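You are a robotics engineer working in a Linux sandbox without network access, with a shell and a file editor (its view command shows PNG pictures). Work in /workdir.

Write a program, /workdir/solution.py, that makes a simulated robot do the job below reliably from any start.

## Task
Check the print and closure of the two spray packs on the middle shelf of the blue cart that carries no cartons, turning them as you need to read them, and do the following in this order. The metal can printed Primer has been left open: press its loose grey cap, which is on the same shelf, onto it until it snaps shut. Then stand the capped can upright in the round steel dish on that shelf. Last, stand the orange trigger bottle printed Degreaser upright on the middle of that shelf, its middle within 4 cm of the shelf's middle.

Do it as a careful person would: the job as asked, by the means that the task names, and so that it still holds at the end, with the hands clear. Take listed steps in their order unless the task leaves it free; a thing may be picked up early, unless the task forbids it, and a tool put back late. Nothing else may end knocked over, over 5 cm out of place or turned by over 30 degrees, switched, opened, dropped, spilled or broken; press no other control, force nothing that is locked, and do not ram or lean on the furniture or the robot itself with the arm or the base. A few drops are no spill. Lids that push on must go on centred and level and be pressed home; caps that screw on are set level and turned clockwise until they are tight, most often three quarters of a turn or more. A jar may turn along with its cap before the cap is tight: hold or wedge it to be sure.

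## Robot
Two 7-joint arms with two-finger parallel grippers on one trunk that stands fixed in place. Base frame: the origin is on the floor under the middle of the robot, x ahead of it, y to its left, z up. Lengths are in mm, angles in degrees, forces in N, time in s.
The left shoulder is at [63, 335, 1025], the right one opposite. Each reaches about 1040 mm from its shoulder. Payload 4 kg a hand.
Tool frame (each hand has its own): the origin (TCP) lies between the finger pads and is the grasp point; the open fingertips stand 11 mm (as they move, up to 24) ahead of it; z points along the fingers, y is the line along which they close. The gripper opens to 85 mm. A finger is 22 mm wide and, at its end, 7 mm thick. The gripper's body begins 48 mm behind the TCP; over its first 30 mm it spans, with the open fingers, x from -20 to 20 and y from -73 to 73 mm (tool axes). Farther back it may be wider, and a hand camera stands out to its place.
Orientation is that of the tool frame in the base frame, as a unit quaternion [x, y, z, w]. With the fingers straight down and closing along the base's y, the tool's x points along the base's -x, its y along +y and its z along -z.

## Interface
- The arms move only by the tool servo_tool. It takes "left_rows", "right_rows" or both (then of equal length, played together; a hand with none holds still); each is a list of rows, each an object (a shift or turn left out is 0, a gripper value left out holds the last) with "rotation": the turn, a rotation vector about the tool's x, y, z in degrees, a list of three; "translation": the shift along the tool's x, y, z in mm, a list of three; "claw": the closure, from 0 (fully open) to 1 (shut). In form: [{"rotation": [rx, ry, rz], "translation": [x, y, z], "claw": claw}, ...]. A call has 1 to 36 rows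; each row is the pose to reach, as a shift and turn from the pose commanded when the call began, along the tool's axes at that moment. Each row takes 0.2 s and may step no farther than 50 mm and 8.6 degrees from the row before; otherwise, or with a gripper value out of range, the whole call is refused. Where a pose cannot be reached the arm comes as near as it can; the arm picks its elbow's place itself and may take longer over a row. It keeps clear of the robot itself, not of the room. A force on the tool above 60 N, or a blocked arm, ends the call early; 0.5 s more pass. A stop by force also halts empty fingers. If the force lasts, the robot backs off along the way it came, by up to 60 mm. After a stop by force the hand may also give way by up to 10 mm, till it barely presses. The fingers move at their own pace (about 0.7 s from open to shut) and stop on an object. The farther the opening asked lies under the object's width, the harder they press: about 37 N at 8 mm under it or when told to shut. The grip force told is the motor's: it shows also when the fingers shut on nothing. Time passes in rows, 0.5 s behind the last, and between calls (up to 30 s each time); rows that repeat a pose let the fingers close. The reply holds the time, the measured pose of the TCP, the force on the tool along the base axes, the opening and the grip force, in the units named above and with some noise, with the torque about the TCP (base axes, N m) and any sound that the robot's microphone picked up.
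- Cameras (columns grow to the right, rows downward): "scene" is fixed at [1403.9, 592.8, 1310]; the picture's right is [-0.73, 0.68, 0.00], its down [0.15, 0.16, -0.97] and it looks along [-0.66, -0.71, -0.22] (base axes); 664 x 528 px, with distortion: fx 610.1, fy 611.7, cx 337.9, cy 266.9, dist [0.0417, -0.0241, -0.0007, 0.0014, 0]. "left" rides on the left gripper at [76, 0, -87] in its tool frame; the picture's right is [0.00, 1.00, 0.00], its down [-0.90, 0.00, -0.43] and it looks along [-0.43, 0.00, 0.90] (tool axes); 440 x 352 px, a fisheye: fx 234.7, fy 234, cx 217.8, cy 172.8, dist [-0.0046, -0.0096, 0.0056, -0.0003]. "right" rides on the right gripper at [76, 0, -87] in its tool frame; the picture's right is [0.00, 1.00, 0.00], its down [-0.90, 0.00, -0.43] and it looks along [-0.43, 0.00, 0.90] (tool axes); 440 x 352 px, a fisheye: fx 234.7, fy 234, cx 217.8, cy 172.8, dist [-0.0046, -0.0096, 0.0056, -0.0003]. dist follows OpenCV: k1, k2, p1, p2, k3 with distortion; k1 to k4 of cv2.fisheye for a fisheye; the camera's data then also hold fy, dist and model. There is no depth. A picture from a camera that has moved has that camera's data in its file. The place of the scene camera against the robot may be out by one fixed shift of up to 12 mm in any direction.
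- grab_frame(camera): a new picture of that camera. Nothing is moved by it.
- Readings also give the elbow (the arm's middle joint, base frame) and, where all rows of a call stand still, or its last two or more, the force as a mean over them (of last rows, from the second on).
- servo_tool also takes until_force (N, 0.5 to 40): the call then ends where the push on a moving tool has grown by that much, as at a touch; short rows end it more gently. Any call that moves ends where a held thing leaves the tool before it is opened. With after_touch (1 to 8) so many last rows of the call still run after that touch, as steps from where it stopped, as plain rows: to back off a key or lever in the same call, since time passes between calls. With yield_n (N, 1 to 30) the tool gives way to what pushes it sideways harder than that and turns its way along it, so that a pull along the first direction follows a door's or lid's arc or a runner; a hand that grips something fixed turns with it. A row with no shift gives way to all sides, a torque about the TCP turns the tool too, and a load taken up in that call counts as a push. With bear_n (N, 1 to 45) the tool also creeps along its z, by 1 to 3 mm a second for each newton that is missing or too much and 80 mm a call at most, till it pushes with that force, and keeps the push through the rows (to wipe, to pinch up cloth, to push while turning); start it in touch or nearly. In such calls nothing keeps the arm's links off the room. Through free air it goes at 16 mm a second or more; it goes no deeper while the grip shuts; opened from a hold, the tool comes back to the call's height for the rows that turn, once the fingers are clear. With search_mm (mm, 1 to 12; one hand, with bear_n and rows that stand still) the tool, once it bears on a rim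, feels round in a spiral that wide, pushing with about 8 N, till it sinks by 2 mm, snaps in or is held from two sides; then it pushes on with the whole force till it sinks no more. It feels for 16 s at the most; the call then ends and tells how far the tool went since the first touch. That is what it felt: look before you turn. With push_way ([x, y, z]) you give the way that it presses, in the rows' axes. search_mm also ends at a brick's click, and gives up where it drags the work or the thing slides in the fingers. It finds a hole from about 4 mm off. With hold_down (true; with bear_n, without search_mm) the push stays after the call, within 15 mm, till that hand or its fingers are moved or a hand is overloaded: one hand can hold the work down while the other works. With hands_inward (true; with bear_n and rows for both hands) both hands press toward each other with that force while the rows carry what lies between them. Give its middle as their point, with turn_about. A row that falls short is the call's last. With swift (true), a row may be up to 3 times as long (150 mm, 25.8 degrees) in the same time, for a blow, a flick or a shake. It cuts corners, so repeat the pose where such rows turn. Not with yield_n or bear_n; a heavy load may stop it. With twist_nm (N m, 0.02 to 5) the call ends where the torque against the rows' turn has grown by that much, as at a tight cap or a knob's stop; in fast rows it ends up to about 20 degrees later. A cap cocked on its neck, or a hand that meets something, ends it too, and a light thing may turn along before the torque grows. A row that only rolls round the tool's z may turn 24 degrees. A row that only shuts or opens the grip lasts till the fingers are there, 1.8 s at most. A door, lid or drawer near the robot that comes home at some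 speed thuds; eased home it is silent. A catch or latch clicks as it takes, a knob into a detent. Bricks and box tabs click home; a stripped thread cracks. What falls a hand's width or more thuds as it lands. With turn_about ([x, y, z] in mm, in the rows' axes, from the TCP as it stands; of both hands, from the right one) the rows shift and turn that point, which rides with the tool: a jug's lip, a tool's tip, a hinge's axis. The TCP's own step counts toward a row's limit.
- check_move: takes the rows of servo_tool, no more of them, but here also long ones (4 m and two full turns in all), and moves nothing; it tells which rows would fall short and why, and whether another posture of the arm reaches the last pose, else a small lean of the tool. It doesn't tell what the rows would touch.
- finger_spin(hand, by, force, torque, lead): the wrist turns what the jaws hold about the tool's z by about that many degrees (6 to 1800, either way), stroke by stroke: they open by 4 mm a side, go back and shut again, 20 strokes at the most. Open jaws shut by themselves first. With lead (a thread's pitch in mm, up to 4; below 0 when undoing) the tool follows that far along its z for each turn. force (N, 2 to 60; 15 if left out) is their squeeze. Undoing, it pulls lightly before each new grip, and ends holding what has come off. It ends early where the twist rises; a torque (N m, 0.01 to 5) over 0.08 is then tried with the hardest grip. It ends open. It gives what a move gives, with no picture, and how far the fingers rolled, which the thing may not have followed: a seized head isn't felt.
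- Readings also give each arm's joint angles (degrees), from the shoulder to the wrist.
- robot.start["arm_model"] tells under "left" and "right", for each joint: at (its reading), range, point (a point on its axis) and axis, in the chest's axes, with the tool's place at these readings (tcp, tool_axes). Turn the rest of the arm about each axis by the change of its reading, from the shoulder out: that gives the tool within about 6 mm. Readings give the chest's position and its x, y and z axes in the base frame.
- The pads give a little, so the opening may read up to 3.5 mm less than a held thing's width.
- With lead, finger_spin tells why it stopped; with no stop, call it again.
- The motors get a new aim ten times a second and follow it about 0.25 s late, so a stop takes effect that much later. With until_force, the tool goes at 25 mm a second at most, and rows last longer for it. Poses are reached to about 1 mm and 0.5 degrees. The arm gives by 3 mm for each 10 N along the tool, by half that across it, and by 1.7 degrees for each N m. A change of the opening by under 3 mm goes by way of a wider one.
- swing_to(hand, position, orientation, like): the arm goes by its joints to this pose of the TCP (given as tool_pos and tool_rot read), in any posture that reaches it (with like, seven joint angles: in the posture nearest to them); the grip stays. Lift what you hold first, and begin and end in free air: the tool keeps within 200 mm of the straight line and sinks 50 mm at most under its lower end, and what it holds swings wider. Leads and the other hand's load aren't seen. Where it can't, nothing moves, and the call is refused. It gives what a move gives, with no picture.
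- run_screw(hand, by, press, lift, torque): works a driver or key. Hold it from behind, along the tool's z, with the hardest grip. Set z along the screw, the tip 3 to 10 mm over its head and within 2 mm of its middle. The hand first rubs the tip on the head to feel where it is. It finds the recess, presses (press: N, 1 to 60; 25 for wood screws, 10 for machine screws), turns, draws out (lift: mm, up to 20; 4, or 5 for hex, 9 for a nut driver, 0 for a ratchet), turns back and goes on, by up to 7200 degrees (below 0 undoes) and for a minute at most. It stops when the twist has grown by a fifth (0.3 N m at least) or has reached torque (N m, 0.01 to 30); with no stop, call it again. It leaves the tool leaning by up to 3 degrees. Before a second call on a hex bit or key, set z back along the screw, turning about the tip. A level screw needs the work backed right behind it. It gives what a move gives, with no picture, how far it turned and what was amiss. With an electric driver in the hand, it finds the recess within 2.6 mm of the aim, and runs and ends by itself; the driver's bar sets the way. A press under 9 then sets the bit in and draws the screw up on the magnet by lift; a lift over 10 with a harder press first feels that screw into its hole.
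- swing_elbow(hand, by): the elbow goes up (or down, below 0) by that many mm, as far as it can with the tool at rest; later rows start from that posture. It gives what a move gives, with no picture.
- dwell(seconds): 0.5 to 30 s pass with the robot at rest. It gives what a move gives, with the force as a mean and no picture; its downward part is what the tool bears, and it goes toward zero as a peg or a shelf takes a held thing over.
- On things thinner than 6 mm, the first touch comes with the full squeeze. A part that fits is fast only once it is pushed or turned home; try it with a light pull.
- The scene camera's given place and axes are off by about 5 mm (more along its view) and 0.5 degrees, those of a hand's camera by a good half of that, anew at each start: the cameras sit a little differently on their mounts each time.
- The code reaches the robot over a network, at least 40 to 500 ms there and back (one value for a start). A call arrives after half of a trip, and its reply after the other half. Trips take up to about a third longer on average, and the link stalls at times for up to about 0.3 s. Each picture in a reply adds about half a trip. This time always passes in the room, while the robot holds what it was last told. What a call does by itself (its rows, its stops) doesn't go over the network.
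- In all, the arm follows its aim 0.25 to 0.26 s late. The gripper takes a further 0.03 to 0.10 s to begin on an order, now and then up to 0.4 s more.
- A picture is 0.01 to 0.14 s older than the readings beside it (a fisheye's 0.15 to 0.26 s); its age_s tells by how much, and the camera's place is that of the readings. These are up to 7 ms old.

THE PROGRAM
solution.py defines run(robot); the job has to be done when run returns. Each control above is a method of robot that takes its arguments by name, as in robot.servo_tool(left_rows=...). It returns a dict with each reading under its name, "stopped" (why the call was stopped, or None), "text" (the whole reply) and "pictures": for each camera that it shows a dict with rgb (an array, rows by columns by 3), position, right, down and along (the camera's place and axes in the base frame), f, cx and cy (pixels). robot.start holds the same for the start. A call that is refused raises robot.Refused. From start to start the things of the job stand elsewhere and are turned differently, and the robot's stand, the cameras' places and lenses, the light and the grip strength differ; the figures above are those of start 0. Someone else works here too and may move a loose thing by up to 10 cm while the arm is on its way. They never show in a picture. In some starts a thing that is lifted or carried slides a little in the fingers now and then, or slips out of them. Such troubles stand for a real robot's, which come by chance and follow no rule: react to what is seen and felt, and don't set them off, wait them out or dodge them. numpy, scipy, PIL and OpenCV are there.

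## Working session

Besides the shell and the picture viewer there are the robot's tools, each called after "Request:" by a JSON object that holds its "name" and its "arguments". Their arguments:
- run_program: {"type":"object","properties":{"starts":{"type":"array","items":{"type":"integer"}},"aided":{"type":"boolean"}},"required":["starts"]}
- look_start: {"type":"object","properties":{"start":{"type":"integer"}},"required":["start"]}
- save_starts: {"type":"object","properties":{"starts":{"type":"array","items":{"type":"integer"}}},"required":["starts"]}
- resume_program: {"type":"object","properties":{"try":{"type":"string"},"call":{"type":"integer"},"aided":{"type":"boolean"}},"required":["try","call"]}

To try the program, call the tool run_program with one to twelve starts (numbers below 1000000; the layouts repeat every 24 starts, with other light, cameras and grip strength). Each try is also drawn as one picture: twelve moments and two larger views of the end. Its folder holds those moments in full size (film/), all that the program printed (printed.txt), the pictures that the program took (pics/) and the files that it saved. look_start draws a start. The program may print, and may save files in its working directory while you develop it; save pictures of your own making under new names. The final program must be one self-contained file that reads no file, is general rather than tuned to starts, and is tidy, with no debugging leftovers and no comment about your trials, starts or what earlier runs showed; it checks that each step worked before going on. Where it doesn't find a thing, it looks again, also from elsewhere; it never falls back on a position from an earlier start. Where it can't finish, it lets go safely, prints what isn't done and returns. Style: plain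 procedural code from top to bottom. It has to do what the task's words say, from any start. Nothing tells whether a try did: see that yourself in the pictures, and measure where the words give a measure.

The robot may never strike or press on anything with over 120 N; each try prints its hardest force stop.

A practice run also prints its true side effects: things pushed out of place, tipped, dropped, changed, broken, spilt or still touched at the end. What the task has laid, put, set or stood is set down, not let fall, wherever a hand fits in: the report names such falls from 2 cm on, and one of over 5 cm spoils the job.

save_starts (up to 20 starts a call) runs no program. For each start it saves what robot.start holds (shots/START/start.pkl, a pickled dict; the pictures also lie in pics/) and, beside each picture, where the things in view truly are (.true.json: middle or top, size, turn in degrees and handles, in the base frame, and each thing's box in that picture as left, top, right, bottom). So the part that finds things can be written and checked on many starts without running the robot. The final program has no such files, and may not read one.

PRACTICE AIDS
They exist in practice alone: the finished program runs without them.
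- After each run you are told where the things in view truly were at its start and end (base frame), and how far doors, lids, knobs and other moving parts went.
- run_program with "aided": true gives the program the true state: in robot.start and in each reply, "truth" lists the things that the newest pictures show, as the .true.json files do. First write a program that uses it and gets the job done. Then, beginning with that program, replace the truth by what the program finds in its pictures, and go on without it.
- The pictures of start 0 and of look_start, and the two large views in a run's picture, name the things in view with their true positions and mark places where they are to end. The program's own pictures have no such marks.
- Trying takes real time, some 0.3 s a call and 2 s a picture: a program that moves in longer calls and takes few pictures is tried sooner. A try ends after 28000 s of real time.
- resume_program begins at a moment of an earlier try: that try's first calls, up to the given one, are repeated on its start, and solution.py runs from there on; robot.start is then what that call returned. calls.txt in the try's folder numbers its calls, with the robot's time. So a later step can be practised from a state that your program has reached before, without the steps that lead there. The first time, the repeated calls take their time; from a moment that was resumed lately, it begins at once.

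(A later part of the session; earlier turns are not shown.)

View /workdir/pics/v.png

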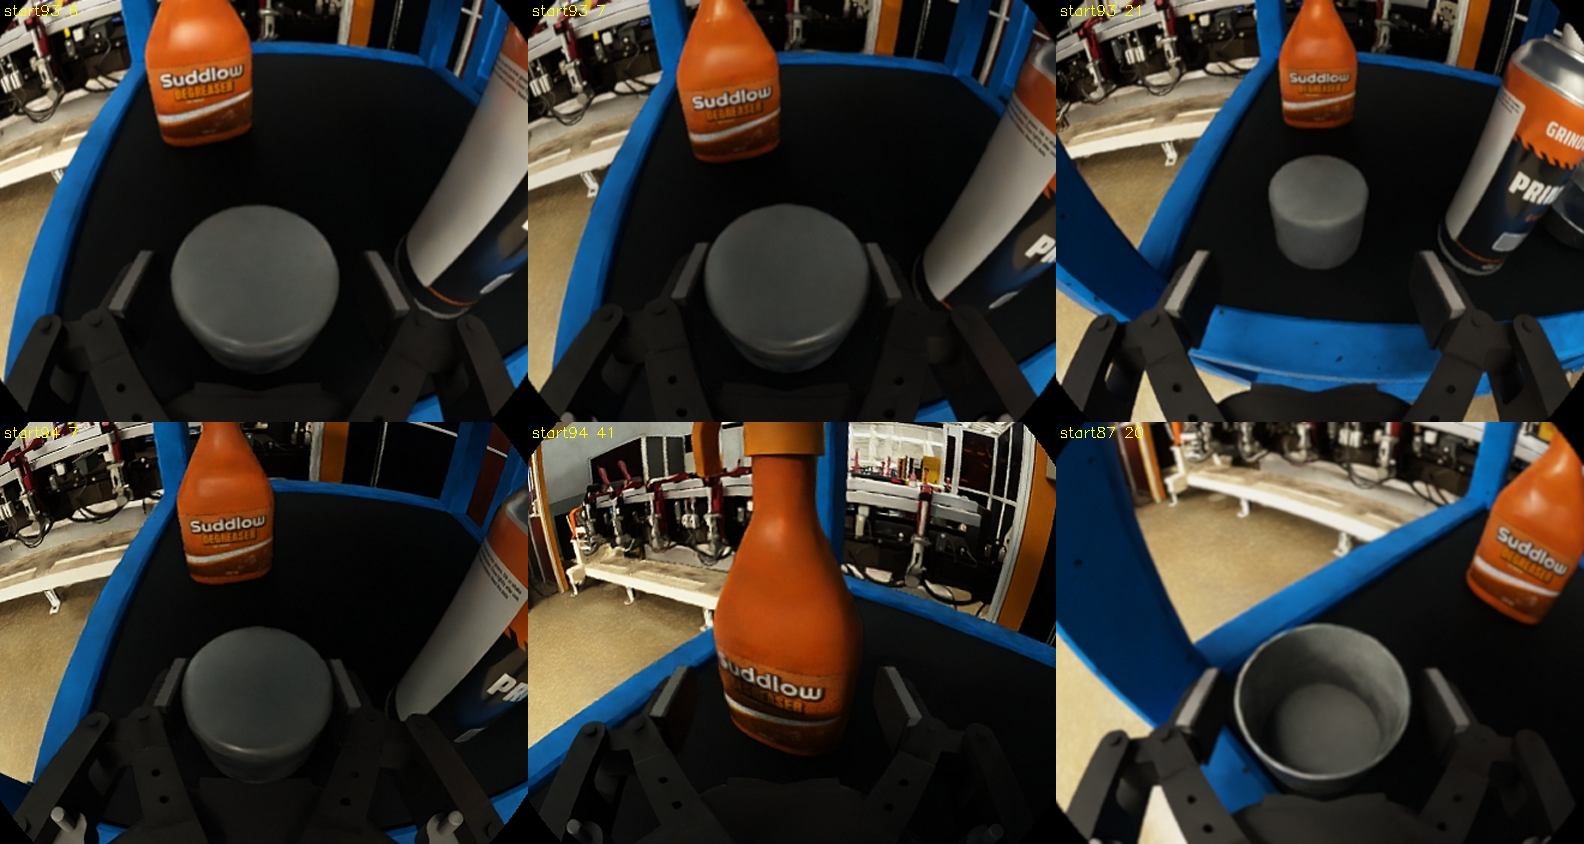

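```bash
cd /workdir; wc -l dev/*.py dev/make.sh; cat dev/make.sh
```

```text
    60 dev/base.py
    34 dev/data.py
    11 dev/e1.py
    31 dev/e2.py
    32 dev/e3.py
     7 dev/e4.py
    17 dev/e5.py
    76 dev/e6.py
    19 dev/e7.py
     4 dev/ed.py
  1107 dev/final.py
   974 dev/final_016.py
     8 dev/g1.py
    15 dev/g2.py
    16 dev/k1.py
    21 dev/k2.py
    20 dev/k3.py
    12 dev/k4.py
    43 dev/lib.py
    13 dev/mont.py
    37 dev/p1_head.py
   222 dev/p2_see.py
    71 dev/p2b_cart.py
    42 dev/p2c_print.py
   101 dev/p3_plan.py
   199 dev/p4_move.py
   435 dev/p5_job.py
    68 dev/p9_dev.py
    17 dev/rect.py
    33 dev/shots.py
    24 dev/st.py
     8 dev/st46.py
    11 dev/sv.py
    15 dev/t1.py
     9 dev/t10.py
    17 dev/t11.py
    12 dev/t12.py
    15 dev/t13.py
    16 dev/t14.py
    35 dev/t15.py
    18 dev/t16.py
    24 dev/t17.py
    17 dev/t18.py
    19 dev/t19.py
    13 dev/t2.py
     6 dev/t20.py
    31 dev/t21.py
     7 dev/t22.py
     9 dev/t23.py
    15 dev/t24.py
    23 dev/t25.py
    26 dev/t26.py
    27 dev/t27.py
    27 dev/t28.py
    18 dev/t29.py
    11 dev/t3.py
    14 dev/t30.py
    32 dev/t31.py
    25 dev/t32.py
    17 dev/t33.py
     9 dev/t34.py
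    27 dev/t4.py
    13 dev/t5.py
    10 dev/t6.py
    25 dev/t7.py
    22 dev/t8.py
    23 dev/t9.py
    10 dev/v1.py
    16 dev/v2.py
    12 dev/v3.py
     8 dev/v4.py
    10 dev/x1.py
     6 dev/x2.py
    33 dev/x3.py
    35 dev/x4.py
    22 dev/x5.py
    18 dev/xb.py
     3 dev/make.sh
  4588 total
cd /workdir/dev; cat p1_head.py p2_see.py p2b_cart.py p2c_print.py p3_plan.py p4_move.py p5_job.py > final.py
if [ "$1" = dev ]; then cat final.py p9_dev.py > ../solution.py; else cp final.py ../solution.py; fi
python3 -m py_compile ../solution.py; wc -l final.py
```

```bash
cd /workdir/dev; cat p1_head.py p2_see.py
```

```text
"""Cap the primer can, stand it in the steel dish and centre the degreaser bottle on the shelf.

Lengths are in mm and angles in degrees. A place is (x, y, z, yaw) of a thing's foot, in the base
frame. The cart's own frame has its origin under the shelf's middle and x pointing into the cart.
"""
import itertools
from collections import namedtuple
from types import SimpleNamespace

import cv2
import numpy as np
from PIL import Image, ImageDraw, ImageFont
from scipy.spatial.transform import Rotation

SHELF_Z = 885.0
DISH_FLOOR = 14.0
CAP_SEAT = 147.0
BOTTLE_MIDDLE = np.array([[8.0, 0.0, 112.0]])
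ANY, GREY, ORANGE, BLUE = range(4)

# The TCP's height on the thing, the most that a slide may make of it, how far the thing's axis lies ahead of
# the TCP, the hand's pitch, the least width between the fingers and the carrying height.
Grip = namedtuple("Grip", "height top ahead pitch width lift")
CAP_FROM_ABOVE = Grip(height=40, top=50, ahead=1, pitch=24, width=65, lift=18)
CAP_LEVEL = Grip(height=36, top=41, ahead=2, pitch=3, width=65, lift=20)
CAN_GRIP = Grip(height=88, top=124, ahead=-4, pitch=5, width=64, lift=58)
BOTTLE_GRIP = Grip(height=62, top=88, ahead=0, pitch=8, width=54, lift=12)
STAND_OFF = 85

# The least outline match that counts as seen, from afar and with the fingers in the way.
SEEN = {"cart": 0.44, "cap": 0.5, "can": 0.41, "dish": 0.34, "bottle": 0.45}
SEEN_CLOSE = 0.2


class Trouble(Exception):
    """A step did not go as planned."""

# ---------------------------------------------------------------- pictures

def turn_z(yaw):
    """Rotation matrices about the vertical."""
    angle = np.radians(yaw)
    cos, sin, zero = np.cos(angle), np.sin(angle), np.zeros_like(angle)
    return np.stack([cos, -sin, zero, sin, cos, zero, zero, zero, zero + 1], -1).reshape(np.shape(yaw) + (3, 3))


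def grid(*ranges):
    return np.array(list(itertools.product(*ranges)), float)


def unit(vectors):
    return vectors / np.linalg.norm(vectors, axis=-1, keepdims=True)


def placed(points, places):
    """Points of a thing in the base frame, for one place or for many."""
    return points @ turn_z(-places[..., 3]) + places[..., None, :3]


def make_view(picture, shift=0.0):
    image = cv2.GaussianBlur(picture["rgb"].astype(np.float32), (0, 0), 0.7)
    free = np.zeros(image.shape[:2], np.float32)
    free[3:-3, 3:-3] = 1
    axes = np.array([picture["right"], picture["down"], picture["along"]], float)
    return dict(picture, image=image, free=free, axes=axes, eye=np.array(picture["position"]) + shift)


def project(view, points):
    local = (points - view["eye"]) @ view["axes"].T
    across = np.hypot(local[..., 0], local[..., 1]) + 1e-9
    angle = np.arctan2(across, local[..., 2])
    k = view["dist"]
    if view["model"] == "fisheye":
        radius = np.minimum(angle, 1.5)
        radius = radius * np.polyval([k[3], k[2], k[1], k[0], 1], radius ** 2)
    else:
        radius = np.tan(np.minimum(angle, 0.85))
        radius = radius * np.polyval([k[4], k[1], k[0], 1], radius ** 2)
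    return local[..., :2] * (radius / across)[..., None] * [view["f"], view["fy"]] + [view["cx"], view["cy"]]


def sample(image, pixels):
    return cv2.remap(image, pixels.astype(np.float32), None, cv2.INTER_LINEAR)


def ramp(value, low, high):
    return np.clip((value - low) / (high - low), 0, 1)


def tones(colour):
    """How much each colour counts as ANY, GREY, ORANGE and BLUE."""
    red, green, blue = np.moveaxis(colour, -1, 0)
    light = colour.max(-1)
    grey = ramp((light - colour.min(-1)) / (light + 15), 0.45, 0.3) * ramp(light, 30, 70)
    orange = ramp((red - blue) / (red + 20), 0.3, 0.55) * ramp((red - green) / (red + 20), 0.1, 0.22)
    return np.ones_like(grey), grey, orange, ramp((blue - red) / (blue + 80), 0.2, 0.4)


def edge_match(view, ends, tone, reach):
    """How clearly the picture shows edges (places x edges x 2 ends x 3) that have the tone on their right."""
    pixels = project(view, ends)
    middle, along = pixels.mean(2), pixels[:, :, 1] - pixels[:, :, 0]
    width = 1.0 + reach * view["f"] / np.linalg.norm(ends[:, :, 0] - view["eye"], axis=-1)
    along *= (width / (np.linalg.norm(along, axis=-1) + 1e-9))[..., None]
    inward = along[..., ::-1] * [-1, 1]
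    inner = sample(view["image"], middle + inward)
    across = np.linalg.norm(inner - sample(view["image"], middle - inward), axis=-1)
    lengthwise = np.linalg.norm(inner - sample(view["image"], middle + inward + 2 * along), axis=-1)
    match = np.choose(tone, tones(inner)) * across / (across + lengthwise + 25)
    seen = sample(view["free"], middle)
    return (match * seen).sum(1) / (0.75 * seen.sum(1) + 0.25 * len(tone))


def refine(match, guess, scales, steps):
    """Climb match(candidates, step) on ever finer grids; a scale of 0 holds that coordinate."""
    offsets = grid(*[np.arange(-2, 3) * scale if scale else [0] for scale in scales])
    offsets = offsets[np.argsort(np.abs(offsets).sum(1))]
    for step in steps:
        for _ in range(3):
            scores = match(guess + offsets * step, step)
            guess = guess + offsets[scores.argmax()] * step
            if scores.argmax() == 0:
                break
    return guess, scores.max()


# ---------------------------------------------------------------- outlines of the things

def edges(tone, corners, count):
    """Cut a clockwise line through the corners into edges; a row is (end, end, tone)."""
    corners = np.array(corners, float)
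    length = np.r_[0, np.cumsum(np.linalg.norm(np.diff(corners, axis=0), axis=1))]
    cuts = np.linspace(0, length[-1], count + 1)
    points = np.stack([np.interp(cuts, length, column) for column in corners.T], 1)
    return [(a, b, tone) for a, b in zip(points[:-1], points[1:])]


def sides(tone, rings, count):
    """Both flanks of a stack of rings, each (offset, height, half length, half width)."""
    return (edges(tone, [ring + (-90,) for ring in rings], count)
            + edges(tone, [ring + (90,) for ring in rings[::-1]], count))


def arc(tone, ring, start, end, count):
    """Part of a ring: 0 faces the camera, -90 is its left flank and -180 its far side."""
    return edges(tone, [ring + (start,), ring + (end,)], count)


def face(tone, half_width, corners, count):
    """Part of the rim of a flat side face, as (offset, height), clockwise when the offsets grow to the left."""
    return edges(tone, [corner + (0, half_width, 0) for corner in corners], count)


def outline(*parts):
    rows = sum(parts, [])
    return np.array([row[:2] for row in rows]), np.array([row[2] for row in rows])


def disc(height, radius):
    return 0, height, radius, radius


CAN_BODY = sides(ANY, [disc(5, 31.5), disc(143, 31.7)], 20) + arc(ANY, disc(0.5, 32.5), 70, -70, 10)
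OUTLINES = {
    "cap": outline(sides(GREY, [disc(2, 31), disc(44, 31)], 8), arc(GREY, disc(51, 30.8), -80, -280, 28),
                   arc(GREY, disc(0.5, 31), 70, -70, 14)),
    "open can": outline(CAN_BODY, arc(ORANGE, disc(144.8, 31.7), -70, 70, 24),
                        sides(GREY, [disc(150, 30.2), disc(161, 23)], 4),
                        sides(GREY, [disc(168, 6.3), disc(177, 6.3)], 3), arc(GREY, disc(178, 6.3), -120, -240, 3)),
    "capped can": outline(CAN_BODY, arc(ORANGE, disc(CAP_SEAT, 32.8), -70, 70, 24),
                          sides(GREY, [disc(149, 32.1), disc(191, 31.2)], 10), arc(GREY, disc(198.2, 29), -100, -260, 16)),
    "dish": outline(arc(GREY, disc(42.4, 74.5), 180, -180, 64)),
    "bottle": outline(
        sides(ORANGE, [(0, 6, 40.3, 28), (0, 60, 41, 27), (0, 79, 40.5, 28), (0, 99, 33.5, 25), disc(136, 14),
                       disc(146, 12.6), disc(160, 12.8)], 30),
        arc(ORANGE, (0, 2, 39.5, 25), 70, -70, 10),
        sides(ORANGE, [disc(165, 15.8), disc(184, 15.8)], 4), arc(ORANGE, disc(163.3, 15.8), 60, -60, 5),
        sides(ORANGE, [(44.3, 158, 2.5, 3), (46, 173, 3.5, 3), (40, 197, 4, 3)], 7),
        arc(ORANGE, (51, 220.5, 7, 7), -120, -240, 3), arc(ORANGE, (51, 206.5, 7, 7), 60, -60, 3),
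        face(ORANGE, 6.5, [(57, 208), (57, 220)], 2), face(GREY, 9.5, [(43.5, 207), (43.5, 221)], 2),
        arc(GREY, (12, 223, 34, 14), -120, -240, 6), face(GREY, 13, [(-22, 223), (-30.5, 214), (-38, 186)], 7),
        face(GREY, 7, [(-31, 182), (-14, 191), (14, 193.3), (40, 201.5)], 11)),
}


def outline_match(view, name, places, reach):
    """How well the thing's outline fits the picture at each of the places."""
    ends, tone = OUTLINES[name]
    offset, height, length, width, around = np.moveaxis(ends, -1, 0)
    eye = ((view["eye"] - places[:, None, :3]) @ turn_z(places[:, 3]))[:, None]
    around = np.radians(around)
    around = np.where((eye[..., 2] < height) & (np.cos(around) < 0), np.pi - around, around)
    distance = np.hypot(eye[..., 0] - offset, eye[..., 1])
    normal = (np.arctan2(eye[..., 1], eye[..., 0] - offset) + around
              - np.arcsin(np.minimum(width / distance, 1)) * np.sin(around))
    cos, sin = length * np.cos(normal), width * np.sin(normal)
    size = np.hypot(cos, sin) + 1e-9
    points = np.stack([offset + length * cos / size, width * sin / size, height + 0 * size], -1)
    points = np.where(((length == 0) & (eye[..., 1] < 0))[..., None], points[:, :, ::-1], points)
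    points = placed(points.reshape(len(places), -1, 3), places)
    return edge_match(view, points.reshape(len(places), -1, 2, 3), tone, reach)


def thing_match(view, name, places, reach):
    shapes = ("open can", "capped can") if name == "can" else (name,)
    return np.max([outline_match(view, shape, places, reach) for shape in shapes], axis=0)


def fit_thing(view, name, guesses, scales=(1, 1, 0), steps=(1.2, 0.6, 0.3)):
    """The place near one of the guesses where the thing's outline fits best, and how well."""
    scales = *scales, 3 if name == "bottle" else 0
    return max((refine(lambda places, step: thing_match(view, name, places, step), guess, scales, steps)
                for guess in guesses), key=lambda fit: fit[1])


def fit_standing(view, name, guess):
    """Like fit_thing from a rough guess; shading can mislead about the distance, so several are tried."""
    rough, _ = fit_thing(view, name, [guess], steps=(5, 2.5))
    away = np.r_[unit(rough[:2] - view["eye"][:2]), 0, 0]
    return fit_thing(view, name, [guess, *(rough + away * distance for distance in (-18, -9, 0, 9))])


PAD_EDGES = outline(*[edges(GREY, [(11, a, -26), (11, a, 11.5), (11, b, 11.5), (11, b, -26), (11, a, -26)], 40)
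                      for a, b in ((-49.8, -44.5), (44.5, 49.8))])


def camera_shift(view, position, axes):
    """How far the hand camera sits from its stated place (tool axes), told by the open fingers' pads."""
    ends, tone = PAD_EDGES

    def match(shifts, step):
        return edge_match(view, (ends - shifts[:, None, None]) @ axes.T + position, tone, step)

    guesses = grid(*[np.arange(-8, 9, 1.0)] * 3)
    return refine(match, guesses[match(guesses, 0.8).argmax()], (1, 1, 1), (0.5, 0.25))


def hand_boxes(opening):
    """The hand in tool axes, as (low corner, high corner); the first five are in its camera's view."""
    half, ahead = opening / 2, 13 * (1 - (opening / 85) ** 2)
    jaw = np.array([[(-11, half, ahead - 26), (11, half + 9, ahead + 11)],
                    [(-18, half - 6, -50), (18, half + 31, ahead - 28)]])
    span = 56 + opening / 5
    rest = np.array([[(-20, -span, -80), (20, span, -48)], [(-54, -42, -118), (42, 42, -80)],
                     [(42, -22, -112), (97, 22, -84)], [(0, -46, -160), (68, 46, -136)],
                     [(-42, -42, -240), (42, 42, -118)], [(-56, -56, -390), (56, 56, -240)]])
    return np.concatenate([jaw, np.sort(jaw * [1, -1, 1], 1), rest])


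def box_points(box, spacing):
    """Points along the edges of a box."""
    points = grid(*[np.linspace(low, high, int((high - low) / spacing) + 2) for low, high in box.T])
    return points[((points == box[0]) | (points == box[1])).sum(1) >= 2]


def cover(view, points):
    """Leave out of the view what lies behind a convex body."""
    cv2.fillConvexPoly(view["free"], cv2.convexHull(project(view, points).round().astype(np.int32)), 0)
```

```bash
cd /workdir/dev; cat p2b_cart.py p2c_print.py p3_plan.py p4_move.py
```

```text
# ---------------------------------------------------------------- the carts

def cart_beams():
    levels = ((205, 240), (520, 555), (861, 895), (1204, 1238))
    posts = [[(x - 21, y - 23, 200), (x + 21, y + 23, 1238)] for x, y in grid((-241, 241), (-246, 246))]
    ends = [[(x - 19, -223, low), (x + 19, 223, high)] for x in (-241, 241) for low, high in levels]
    flanks = [[(-220, y - 16, low), (220, y + 16, high)] for y in (-253, 253) for low, high in levels]
    return np.array(posts + ends + flanks, float)


BEAMS = cart_beams()
CART_BOXES = np.concatenate([BEAMS[BEAMS[:, 1, 2] > 800], [[(-222, -237, 861), (222, 237, SHELF_Z)],
                                                          [(-222, -237, 1216), (222, 237, 1238)]]])
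RAIL_EDGES = outline(*[edges(BLUE, line, 24) for line in (
    [(-223, 210, 895), (-223, -210, 895)], [(-257, -210, 862), (-257, 210, 862)],
    [(-190, -240, 885), (200, -240, 885)], [(200, -267.5, 895), (-150, -267.5, 895)],
    [(200, 248, 885), (-190, 248, 885)], [(-150, 269.5, 895), (200, 269.5, 895)],
    [(230, -200, 885), (230, 200, 885)])])


def find_carts(views):
    """Places of the blue carts, the clearest first: where a frame falls on blue and its mats do not."""
    maps = [(tones(view["image"])[BLUE] - 0.45) * view["free"] for view in views]
    cores = np.concatenate([np.linspace(*(beam + np.outer((1, -1), np.minimum((beam[1] - beam[0]) / 2, 22))), 7)[1:-1]
                            for beam in BEAMS])
    skins = np.concatenate([box_points(beam + [[3], [-3]], 80) for beam in BEAMS])
    mats = grid(np.linspace(-190, 190, 5), np.linspace(-205, 205, 5), [548, SHELF_Z, 1237])

    def blueness(points):
        return sum(sample(blue, project(view, points)).mean(1) for view, blue in zip(views, maps))

    def match(places, frame):
        return blueness(placed(frame, places)) - 0.6 * blueness(placed(mats, places))

    places = grid(np.arange(620, 1260, 20), np.arange(-1000, 900, 20), [0], np.arange(-42, 43, 6))
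    scores = np.concatenate([match(part, cores) for part in np.array_split(places, 40)])
    fits = []
    for _ in range(16):
        guess = places[scores.argmax()]
        fits.append(refine(lambda near, _: match(near, skins), guess, (1, 1, 0, 0.25), (10, 5, 2.5)))
        scores[np.linalg.norm((places - guess) * [1, 1, 0, 5], axis=1) < 120] = -np.inf
    carts = []
    for cart, score in sorted(fits, key=lambda fit: -fit[1]):
        if score > 0.25 and all(np.linalg.norm((cart - other)[:2]) > 540 for other in carts):
            carts.append(cart)
    return carts[:2]


def has_cartons(views, cart):
    """Whether the cart's lower shelf shows cardboard, or too little of its black mat to rule that out."""
    points = placed(grid(np.linspace(-190, 0, 12), np.linspace(-170, 170, 20), [548]), cart)[None]
    card = shown = 0
    for view in views:
        pixels = project(view, points)
        colour, seen = sample(view["image"], pixels), sample(view["free"], pixels)
        seen *= 1 - tones(colour)[BLUE]
        card += (seen * (colour[..., 0] > 1.15 * colour[..., 2] + 10)).sum()
        shown += seen.sum()
    return card + 5 > 0.06 * (shown + 10)


def fit_cart(view, cart):
    """The cart's place to a few mm, from the blue rails around the mat."""
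    ends, tone = RAIL_EDGES

    def match(places, step):
        return edge_match(view, placed(ends.reshape(-1, 3), places).reshape(len(places), -1, 2, 3), tone, step)

    return refine(match, cart, (1, 1, 0, 0.25), (10, 5, 2.5, 1.2, 0.6))


# ---------------------------------------------------------------- the print
# The word on each pack, the height of its letters, and the half length and half width of the pack.

PRINTS = {"can": ("PRIMER", 14, 31.7, 31.7), "bottle": ("DEGREASER", 9, 41, 27)}


def flat_label(view, place, length, width):
    """The side of the pack that faces the camera, rolled flat at two pixels to the mm."""
    eye = (view["eye"] - place[:3]) @ turn_z(place[3])
    around = np.arctan2(eye[1] / width, eye[0] / length) + np.linspace(-1.3, 1.3, 600)
    ring = np.c_[length * np.cos(around), width * np.sin(around)]
    run = np.r_[0, np.cumsum(np.linalg.norm(np.diff(ring, axis=0), axis=1))]
    ring = ring[np.searchsorted(run, np.arange(0, run[-1], 0.5))]
    points = np.array([np.c_[ring, np.full(len(ring), height)] for height in np.arange(108, 30, -0.5)])
    return sample(view["image"], project(view, placed(points, place)))[..., 1]


def word_match(label, word, height):
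    """How well the upright strokes of the word in bold letters fit the label, at the best width and slant."""
    letters = []
    for letter in word:
        page = Image.new("L", (140, 140))
        ImageDraw.Draw(page).text((20, 10), letter, 255, ImageFont.load_default(100), stroke_width=7)
        letters.append(np.pad(np.float32(page)[:, np.any(page, 0)], ((0, 0), (5, 5))))
    line = np.hstack(letters)
    slants = [cv2.warpAffine(cv2.Sobel(label, -1, 1, 0), np.float32([[1, 0, 0], [slant, 1, 0]]), label.shape[::-1],
                             borderMode=cv2.BORDER_REFLECT) for slant in (-0.2, -0.1, 0, 0.1, 0.2)]
    best = 0
    for width in range(76, 132, 2):
        sized = cv2.resize(line[line.any(1)], (width, 2 * height), interpolation=cv2.INTER_AREA)
        strokes = cv2.Sobel(cv2.GaussianBlur(sized, (0, 0), 1.4), -1, 1, 0)
        best = max(best, cv2.matchTemplate(np.vstack(slants), strokes, cv2.TM_CCOEFF_NORMED).max())
    return best


def print_reads(view, name, place):
    """Whether the pack's word fits its label well, and better than the other pack's word or its own backwards."""
    word, height, *half_axes = PRINTS[name]
    label = flat_label(view, place, *half_axes)
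    rivals = [other for other, *_ in PRINTS.values() if other != word] + [word[::-1]]
    return word_match(label, word, height) > max(0.55, *(word_match(label, rival, height) for rival in rivals))

# ---------------------------------------------------------------- room and reach
# A spot is (x, y, z, yaw, pitch) of the TCP, with the camera up and the fingers closing sideways.

BODIES = {  # upright cylinders: offset along the thing, radius, bottom, top
    "cap": [(0, 33, 0, 51)],
    "can": [(0, 33, 0, 198)],
    "dish": [(0, 75, 0, 42)],
    "bottle": [(-15, 26, 0, 100), (15, 26, 0, 100), (0, 28, 100, 120), (0, 19, 120, 135), (0, 14, 135, 190),
               (-26, 15, 180, 220), (0, 15, 190, 225), (25, 15, 195, 225), (46, 12, 200, 225), (42, 5, 155, 200)],
}
SIDE = {"left": 1, "right": -1}
UPPER_ARM, FOREARM, HAND = 420.8, 314.4, 309.5


def body_points(cylinders):
    angles = np.radians(np.arange(0, 360, 22.5))
    return np.array([(offset + radius * np.cos(angle), radius * np.sin(angle), height)
                     for offset, radius, bottom, top in cylinders
                     for height in np.linspace(bottom, top, int((top - bottom) / 40) + 2) for angle in angles])


def spot_axes(spots):
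    return Rotation.from_euler("ZY", spots[..., 3:], degrees=True).as_matrix() @ [[0, 0, 1], [0, -1, 0], [1, 0, 0]]


def backed(spot, distance):
    """The spot drawn back along the fingers."""
    return spot - distance * np.r_[spot_axes(spot)[:, 2], 0, 0]


def raised(spot, height):
    return spot + [0, 0, height, 0, 0]


def between(corners, step, turn):
    """Spots along straight lines through the corners, without the first."""
    lines = []
    for start, end in zip(corners[:-1], corners[1:]):
        count = max(np.linalg.norm((end - start)[:3]) / step, np.linalg.norm((end - start)[3:]) / turn)
        lines.append(np.linspace(start, end, int(count) + 2)[1:])
    return np.concatenate(lines)


def arm_links(hand, spots):
    """The wrist's distance from the shoulder, and the directions of upper arm and forearm with the elbow up."""
    wrist = spots[:, :3] - HAND * spot_axes(spots)[:, :, 2] - [60, 335 * SIDE[hand], 1025]
    span = np.linalg.norm(wrist, axis=1, keepdims=True)
    ahead = wrist / span
    up = unit([0, 0, 1] - ahead * ahead[:, 2:])
    outward = 0.94 * up + 0.34 * SIDE[hand] * np.cross(up, ahead)
    cos = np.clip((UPPER_ARM ** 2 + span ** 2 - FOREARM ** 2) / (2 * UPPER_ARM * span), -1, 1)
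    upper = unit(cos * ahead + np.sqrt(1 - cos ** 2) * outward)
    return span[:, 0], upper, unit(wrist - UPPER_ARM * upper)


def joint_angles(hand, spot):
    """A posture for the spot from which the whole shelf can be reached without turning the wrist over."""
    _, (upper,), (fore,) = arm_links(hand, spot[None])
    shoulder = np.arctan(upper[1] / upper[0]), np.sign(upper[0]) * np.arccos(upper[2])
    frame = Rotation.from_euler("ZY", shoulder)
    fore = frame.inv().apply(fore)
    elbow = np.arctan2(fore[1], fore[0]), np.arccos(fore[2])
    frame = frame * Rotation.from_euler("ZY", elbow)
    roll, bend, twist = (frame.inv() * Rotation.from_matrix(spot_axes(spot) * [-1, -1, 1])).as_euler("ZYZ")
    wrist = roll % (2 * np.pi) - np.pi, -bend, twist % (2 * np.pi) - np.pi
    side = SIDE[hand]
    return np.degrees(np.r_[shoulder, elbow, wrist]) * [-side, 1, side, 1, side, 1, side]


def reach_gaps(hand, spots):
    """How far the arm stays from full stretch, from full fold and from its wrist's limit."""
    span, _, fore = arm_links(hand, spots)
    bend = np.degrees(np.arccos(np.clip((fore * spot_axes(spots)[:, :, 2]).sum(1), -1, 1)))
    return np.array([730 - span.max(), (span.min() - 260) / 2, 116 - bend.max()])


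def room_gaps(points, carts, things):
    """The least distance from the points to each part of the carts and of the things."""
    gaps = []
    for cart in carts:
        local = (points - cart[:3]) @ turn_z(cart[3])
        for low, high in CART_BOXES:
            outside = np.maximum(low - local, local - high)
            gaps.append((np.linalg.norm(np.maximum(outside, 0), axis=1) + np.minimum(outside.max(1), 0)).min())
    for cylinders, place in things:
        local = (points - place[:3]) @ turn_z(place[3])
        for offset, radius, bottom, top in cylinders:
            sideways = np.hypot(local[:, 0] - offset, local[:, 1]) - radius
            gaps.append(np.maximum(sideways, np.maximum(bottom - local[:, 2], local[:, 2] - top)).min())
    return np.array(gaps)


def swept(points, spots):
    """Points that ride with the tool, at each of the spots."""
    return (points @ np.swapaxes(spot_axes(spots), 1, 2) + spots[:, None, :3]).reshape(-1, 3)


def hand_points(opening):
    return np.concatenate([box_points(box, 16) for box in hand_boxes(opening)])


# ---------------------------------------------------------------- moving

def note(job, reply):
    job.readings.update(reply)
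    heard = str(reply.get("heard"))
    job.snapped = "snap" in heard or job.snapped and "pop" not in heard
    return reply


def reading(job, name):
    return job.readings[job.hand + "_" + name]


def tool_pose(job):
    return np.array(reading(job, "tool_pos"), float), Rotation.from_quat(reading(job, "tool_rot")).as_matrix()


def as_spot(pose):
    position, axes = pose
    return np.r_[position, np.degrees(np.arctan2(axes[1, 2], axes[0, 2])), -np.degrees(np.arcsin(axes[2, 2]))]


def servo(job, rows, **options):
    return note(job, job.robot.servo_tool(**{job.hand + "_rows": rows}, **options))


def glide(job, corners, step=20, **options):
    """Move in straight lines through the corners; tells why the move ended early, if it did."""
    spots = between([as_spot(job.aim), *corners, corners[-1]], step, 5)
    for part in np.array_split(spots, len(spots) // 36 + 1):
        position, axes = job.aim
        turns = Rotation.from_matrix(axes.T @ spot_axes(part)).as_rotvec(degrees=True)
        rows = [{"translation": shift.tolist(), "rotation": turn.tolist()}
                for shift, turn in zip((part[:, :3] - position) @ axes, turns)]
        stopped = servo(job, rows, **options)["stopped"]
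        job.aim = part[-1, :3], spot_axes(part[-1])
        if stopped or np.linalg.norm(tool_pose(job)[0] - job.aim[0]) > 16:
            job.aim = tool_pose(job)
            return stopped or "out of reach"
    return None


def move(job, corners, step=20, **options):
    stopped = glide(job, corners, step, **options)
    if stopped:
        raise Trouble("a move ended early: " + stopped)


def at_height(job, spot):
    """The spot at the height that the hand is told to keep now."""
    return np.r_[spot[:2], job.aim[0][2], spot[3:]]


def settle(job, spot, slack=1.2):
    """Take out what the arm's give has left between the TCP and the spot."""
    for _ in range(3):
        if np.linalg.norm(as_spot(tool_pose(job)) - spot) < slack:
            return
        job.aim = tool_pose(job)
        move(job, [spot])


def set_opening(job, opening):
    if abs(reading(job, "opening") - opening) > 3:
        servo(job, [{"claw": 1 - opening / 85}] * 2)


def swing(job, spot):
    orientation = Rotation.from_matrix(spot_axes(spot)).as_quat()
    reply = note(job, job.robot.swing_to(hand=job.hand, position=spot[:3].tolist(), orientation=orientation.tolist(),
                                         like=joint_angles(job.hand, spot).tolist()))
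    job.aim = tool_pose(job)
    if reply["stopped"]:
        raise Trouble("a swing ended early: " + reply["stopped"])


def rest_spot(hand, bearing):
    """The arm folded up above the carts' height, pointing that way."""
    return np.r_[turn_z(bearing) @ [410, 0, 1340] + [60, 335 * SIDE[hand], 0], bearing, -5]


def cart_spot(job, x, y, z, yaw, pitch):
    return np.r_[placed(np.array([[x, y, z]], float), job.carts[0])[0], job.carts[0][3] + yaw, pitch]


def look_spots(job):
    """Spots from which the hand camera sees the whole shelf, turned so that the arm has room."""
    spots = []
    for y, yaw in ((0, 0), (120, -15), (-120, 15)):
        turned = [cart_spot(job, -330, y, 1045, yaw + turn, 25) for turn in (0, 8, -8, 16, -16)]
        spots.append(min(turned, key=lambda spot: gap_cost(reach_gaps(job.hand, spot[None]))))
    return spots


def facing_cart(job):
    x, y = look_spots(job)[0][:2] - [60, 335 * SIDE[job.hand]]
    return rest_spot(job.hand, np.degrees(np.arctan2(y, x)))


def use_hand(job, hand):
    """Put the working arm aside and bring this one in front of the shelf."""
    if hand == job.hand:
        return
    if job.at_cart:
        travel(job, look_spots(job)[0])
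    job.at_cart = False
    swing(job, facing_cart(job))
    swing(job, rest_spot(job.hand, 60 * SIDE[job.hand]))
    job.hand = hand
    swing(job, facing_cart(job))
    swing(job, look_spots(job)[0])
    job.at_cart = True


# ---------------------------------------------------------------- planning

def gap_cost(gaps):
    """0 with ample room everywhere, infinite with none somewhere."""
    return np.inf if gaps.min() < 0 else (np.maximum(24 - gaps, 0) ** 3).sum() / 24


def obstacles(job, skip):
    return [(BODIES[name], place) for name, place in job.things.items() if name not in skip]


def all_gaps(job, hand, spots, points, skip=()):
    return np.r_[reach_gaps(hand, spots), room_gaps(swept(points, spots), job.carts, obstacles(job, skip))]


def crowding(job, hand, spots, points, skip=()):
    """The cost of taking points that ride with the tool through the spots."""
    return gap_cost(all_gaps(job, hand, spots, points, skip))


def grip_spot(place, yaw, grip, hold=None):
    """Where the TCP is when it takes a thing that stands at the place, or has it there in that hold."""
    offset = [grip.ahead, 0, -grip.height] if hold is None else hold[:3]
    return np.r_[place[:3] - turn_z(yaw) @ offset, yaw, grip.pitch]


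def held_place(job):
    spot = as_spot(tool_pose(job))
    return np.r_[spot[:3] + turn_z(spot[3]) @ job.hold[:3], spot[3] + job.hold[3]]


def approach_cost(job, hand, spot, grip, skip=()):
    """The cost of reaching the spot along the fingers, between the front posts; a stretched arm lifts poorly."""
    x, y, _ = (spot[:3] - job.carts[0][:3]) @ turn_z(job.carts[0][3])
    if abs(y - (x + 241) * np.tan(np.radians(spot[3] - job.carts[0][3]))) > 223:
        return np.inf
    spots = np.linspace(backed(spot, STAND_OFF), spot, 5)
    stretch = max(arm_links(hand, spots)[0].max() - 620, 0)
    return crowding(job, hand, spots, hand_points(85), skip) + 5 * stretch


def stance(job, hand, name, places, grips, skip=()):
    """The roomiest way (cost, place, yaw) for a hand to hold the thing at one of the places, the first preferred.

    Ways that have failed before count for less.
    """
    ways = []
    for place in places:
        lifted = placed(body_points(BODIES[name]), place + [0, 0, grips[0].lift, 0])
        own = gap_cost(room_gaps(lifted, job.carts, obstacles(job, (name, *skip)))) + 6 * apart(place, places[0])
        for turn in range(-48, 49, 6):
            yaw = job.carts[0][3] + turn
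            cost = own + turn ** 2 / 30 + 150 * job.failed.count((name, hand, turn))
            for grip in grips:
                if cost < min([way[0] for way in ways], default=np.inf):
                    cost += approach_cost(job, hand, grip_spot(place, yaw, grip), grip, skip)
            ways.append((cost, place, yaw))
    return min(ways, key=lambda way: way[0])


def free_way(job, goal):
    """Corners of a way to the goal around everything known, drawing the hand back where that gives more room."""
    points = hand_points(reading(job, "opening"))
    if job.held:
        position, axes = tool_pose(job)
        points = np.r_[points, (placed(body_points(BODIES[job.held]), held_place(job)) - position) @ axes]
    start = as_spot(job.aim)
    already_near = np.minimum(all_gaps(job, job.hand, start[None], points, [job.held]) - 2, 0)
    best, route = np.inf, None
    for out, back in itertools.product((0, 50, 110, 190), repeat=2):
        if out + back < best:
            corners = [spot - np.r_[turn_z(spot[3])[:, 0] * distance, 0, 0]
                       for spot, distance in ((start, out), (goal, back)) if distance] + [goal]
            gaps = all_gaps(job, job.hand, between([start, *corners], 18, 5), points, [job.held])
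            cost = gap_cost(gaps - already_near) + out + back
            if cost < best:
                best, route = cost, corners
    if route is None:
        raise Trouble("there is no free way")
    return route


def travel(job, goal, step=22):
    move(job, free_way(job, goal), step)
```

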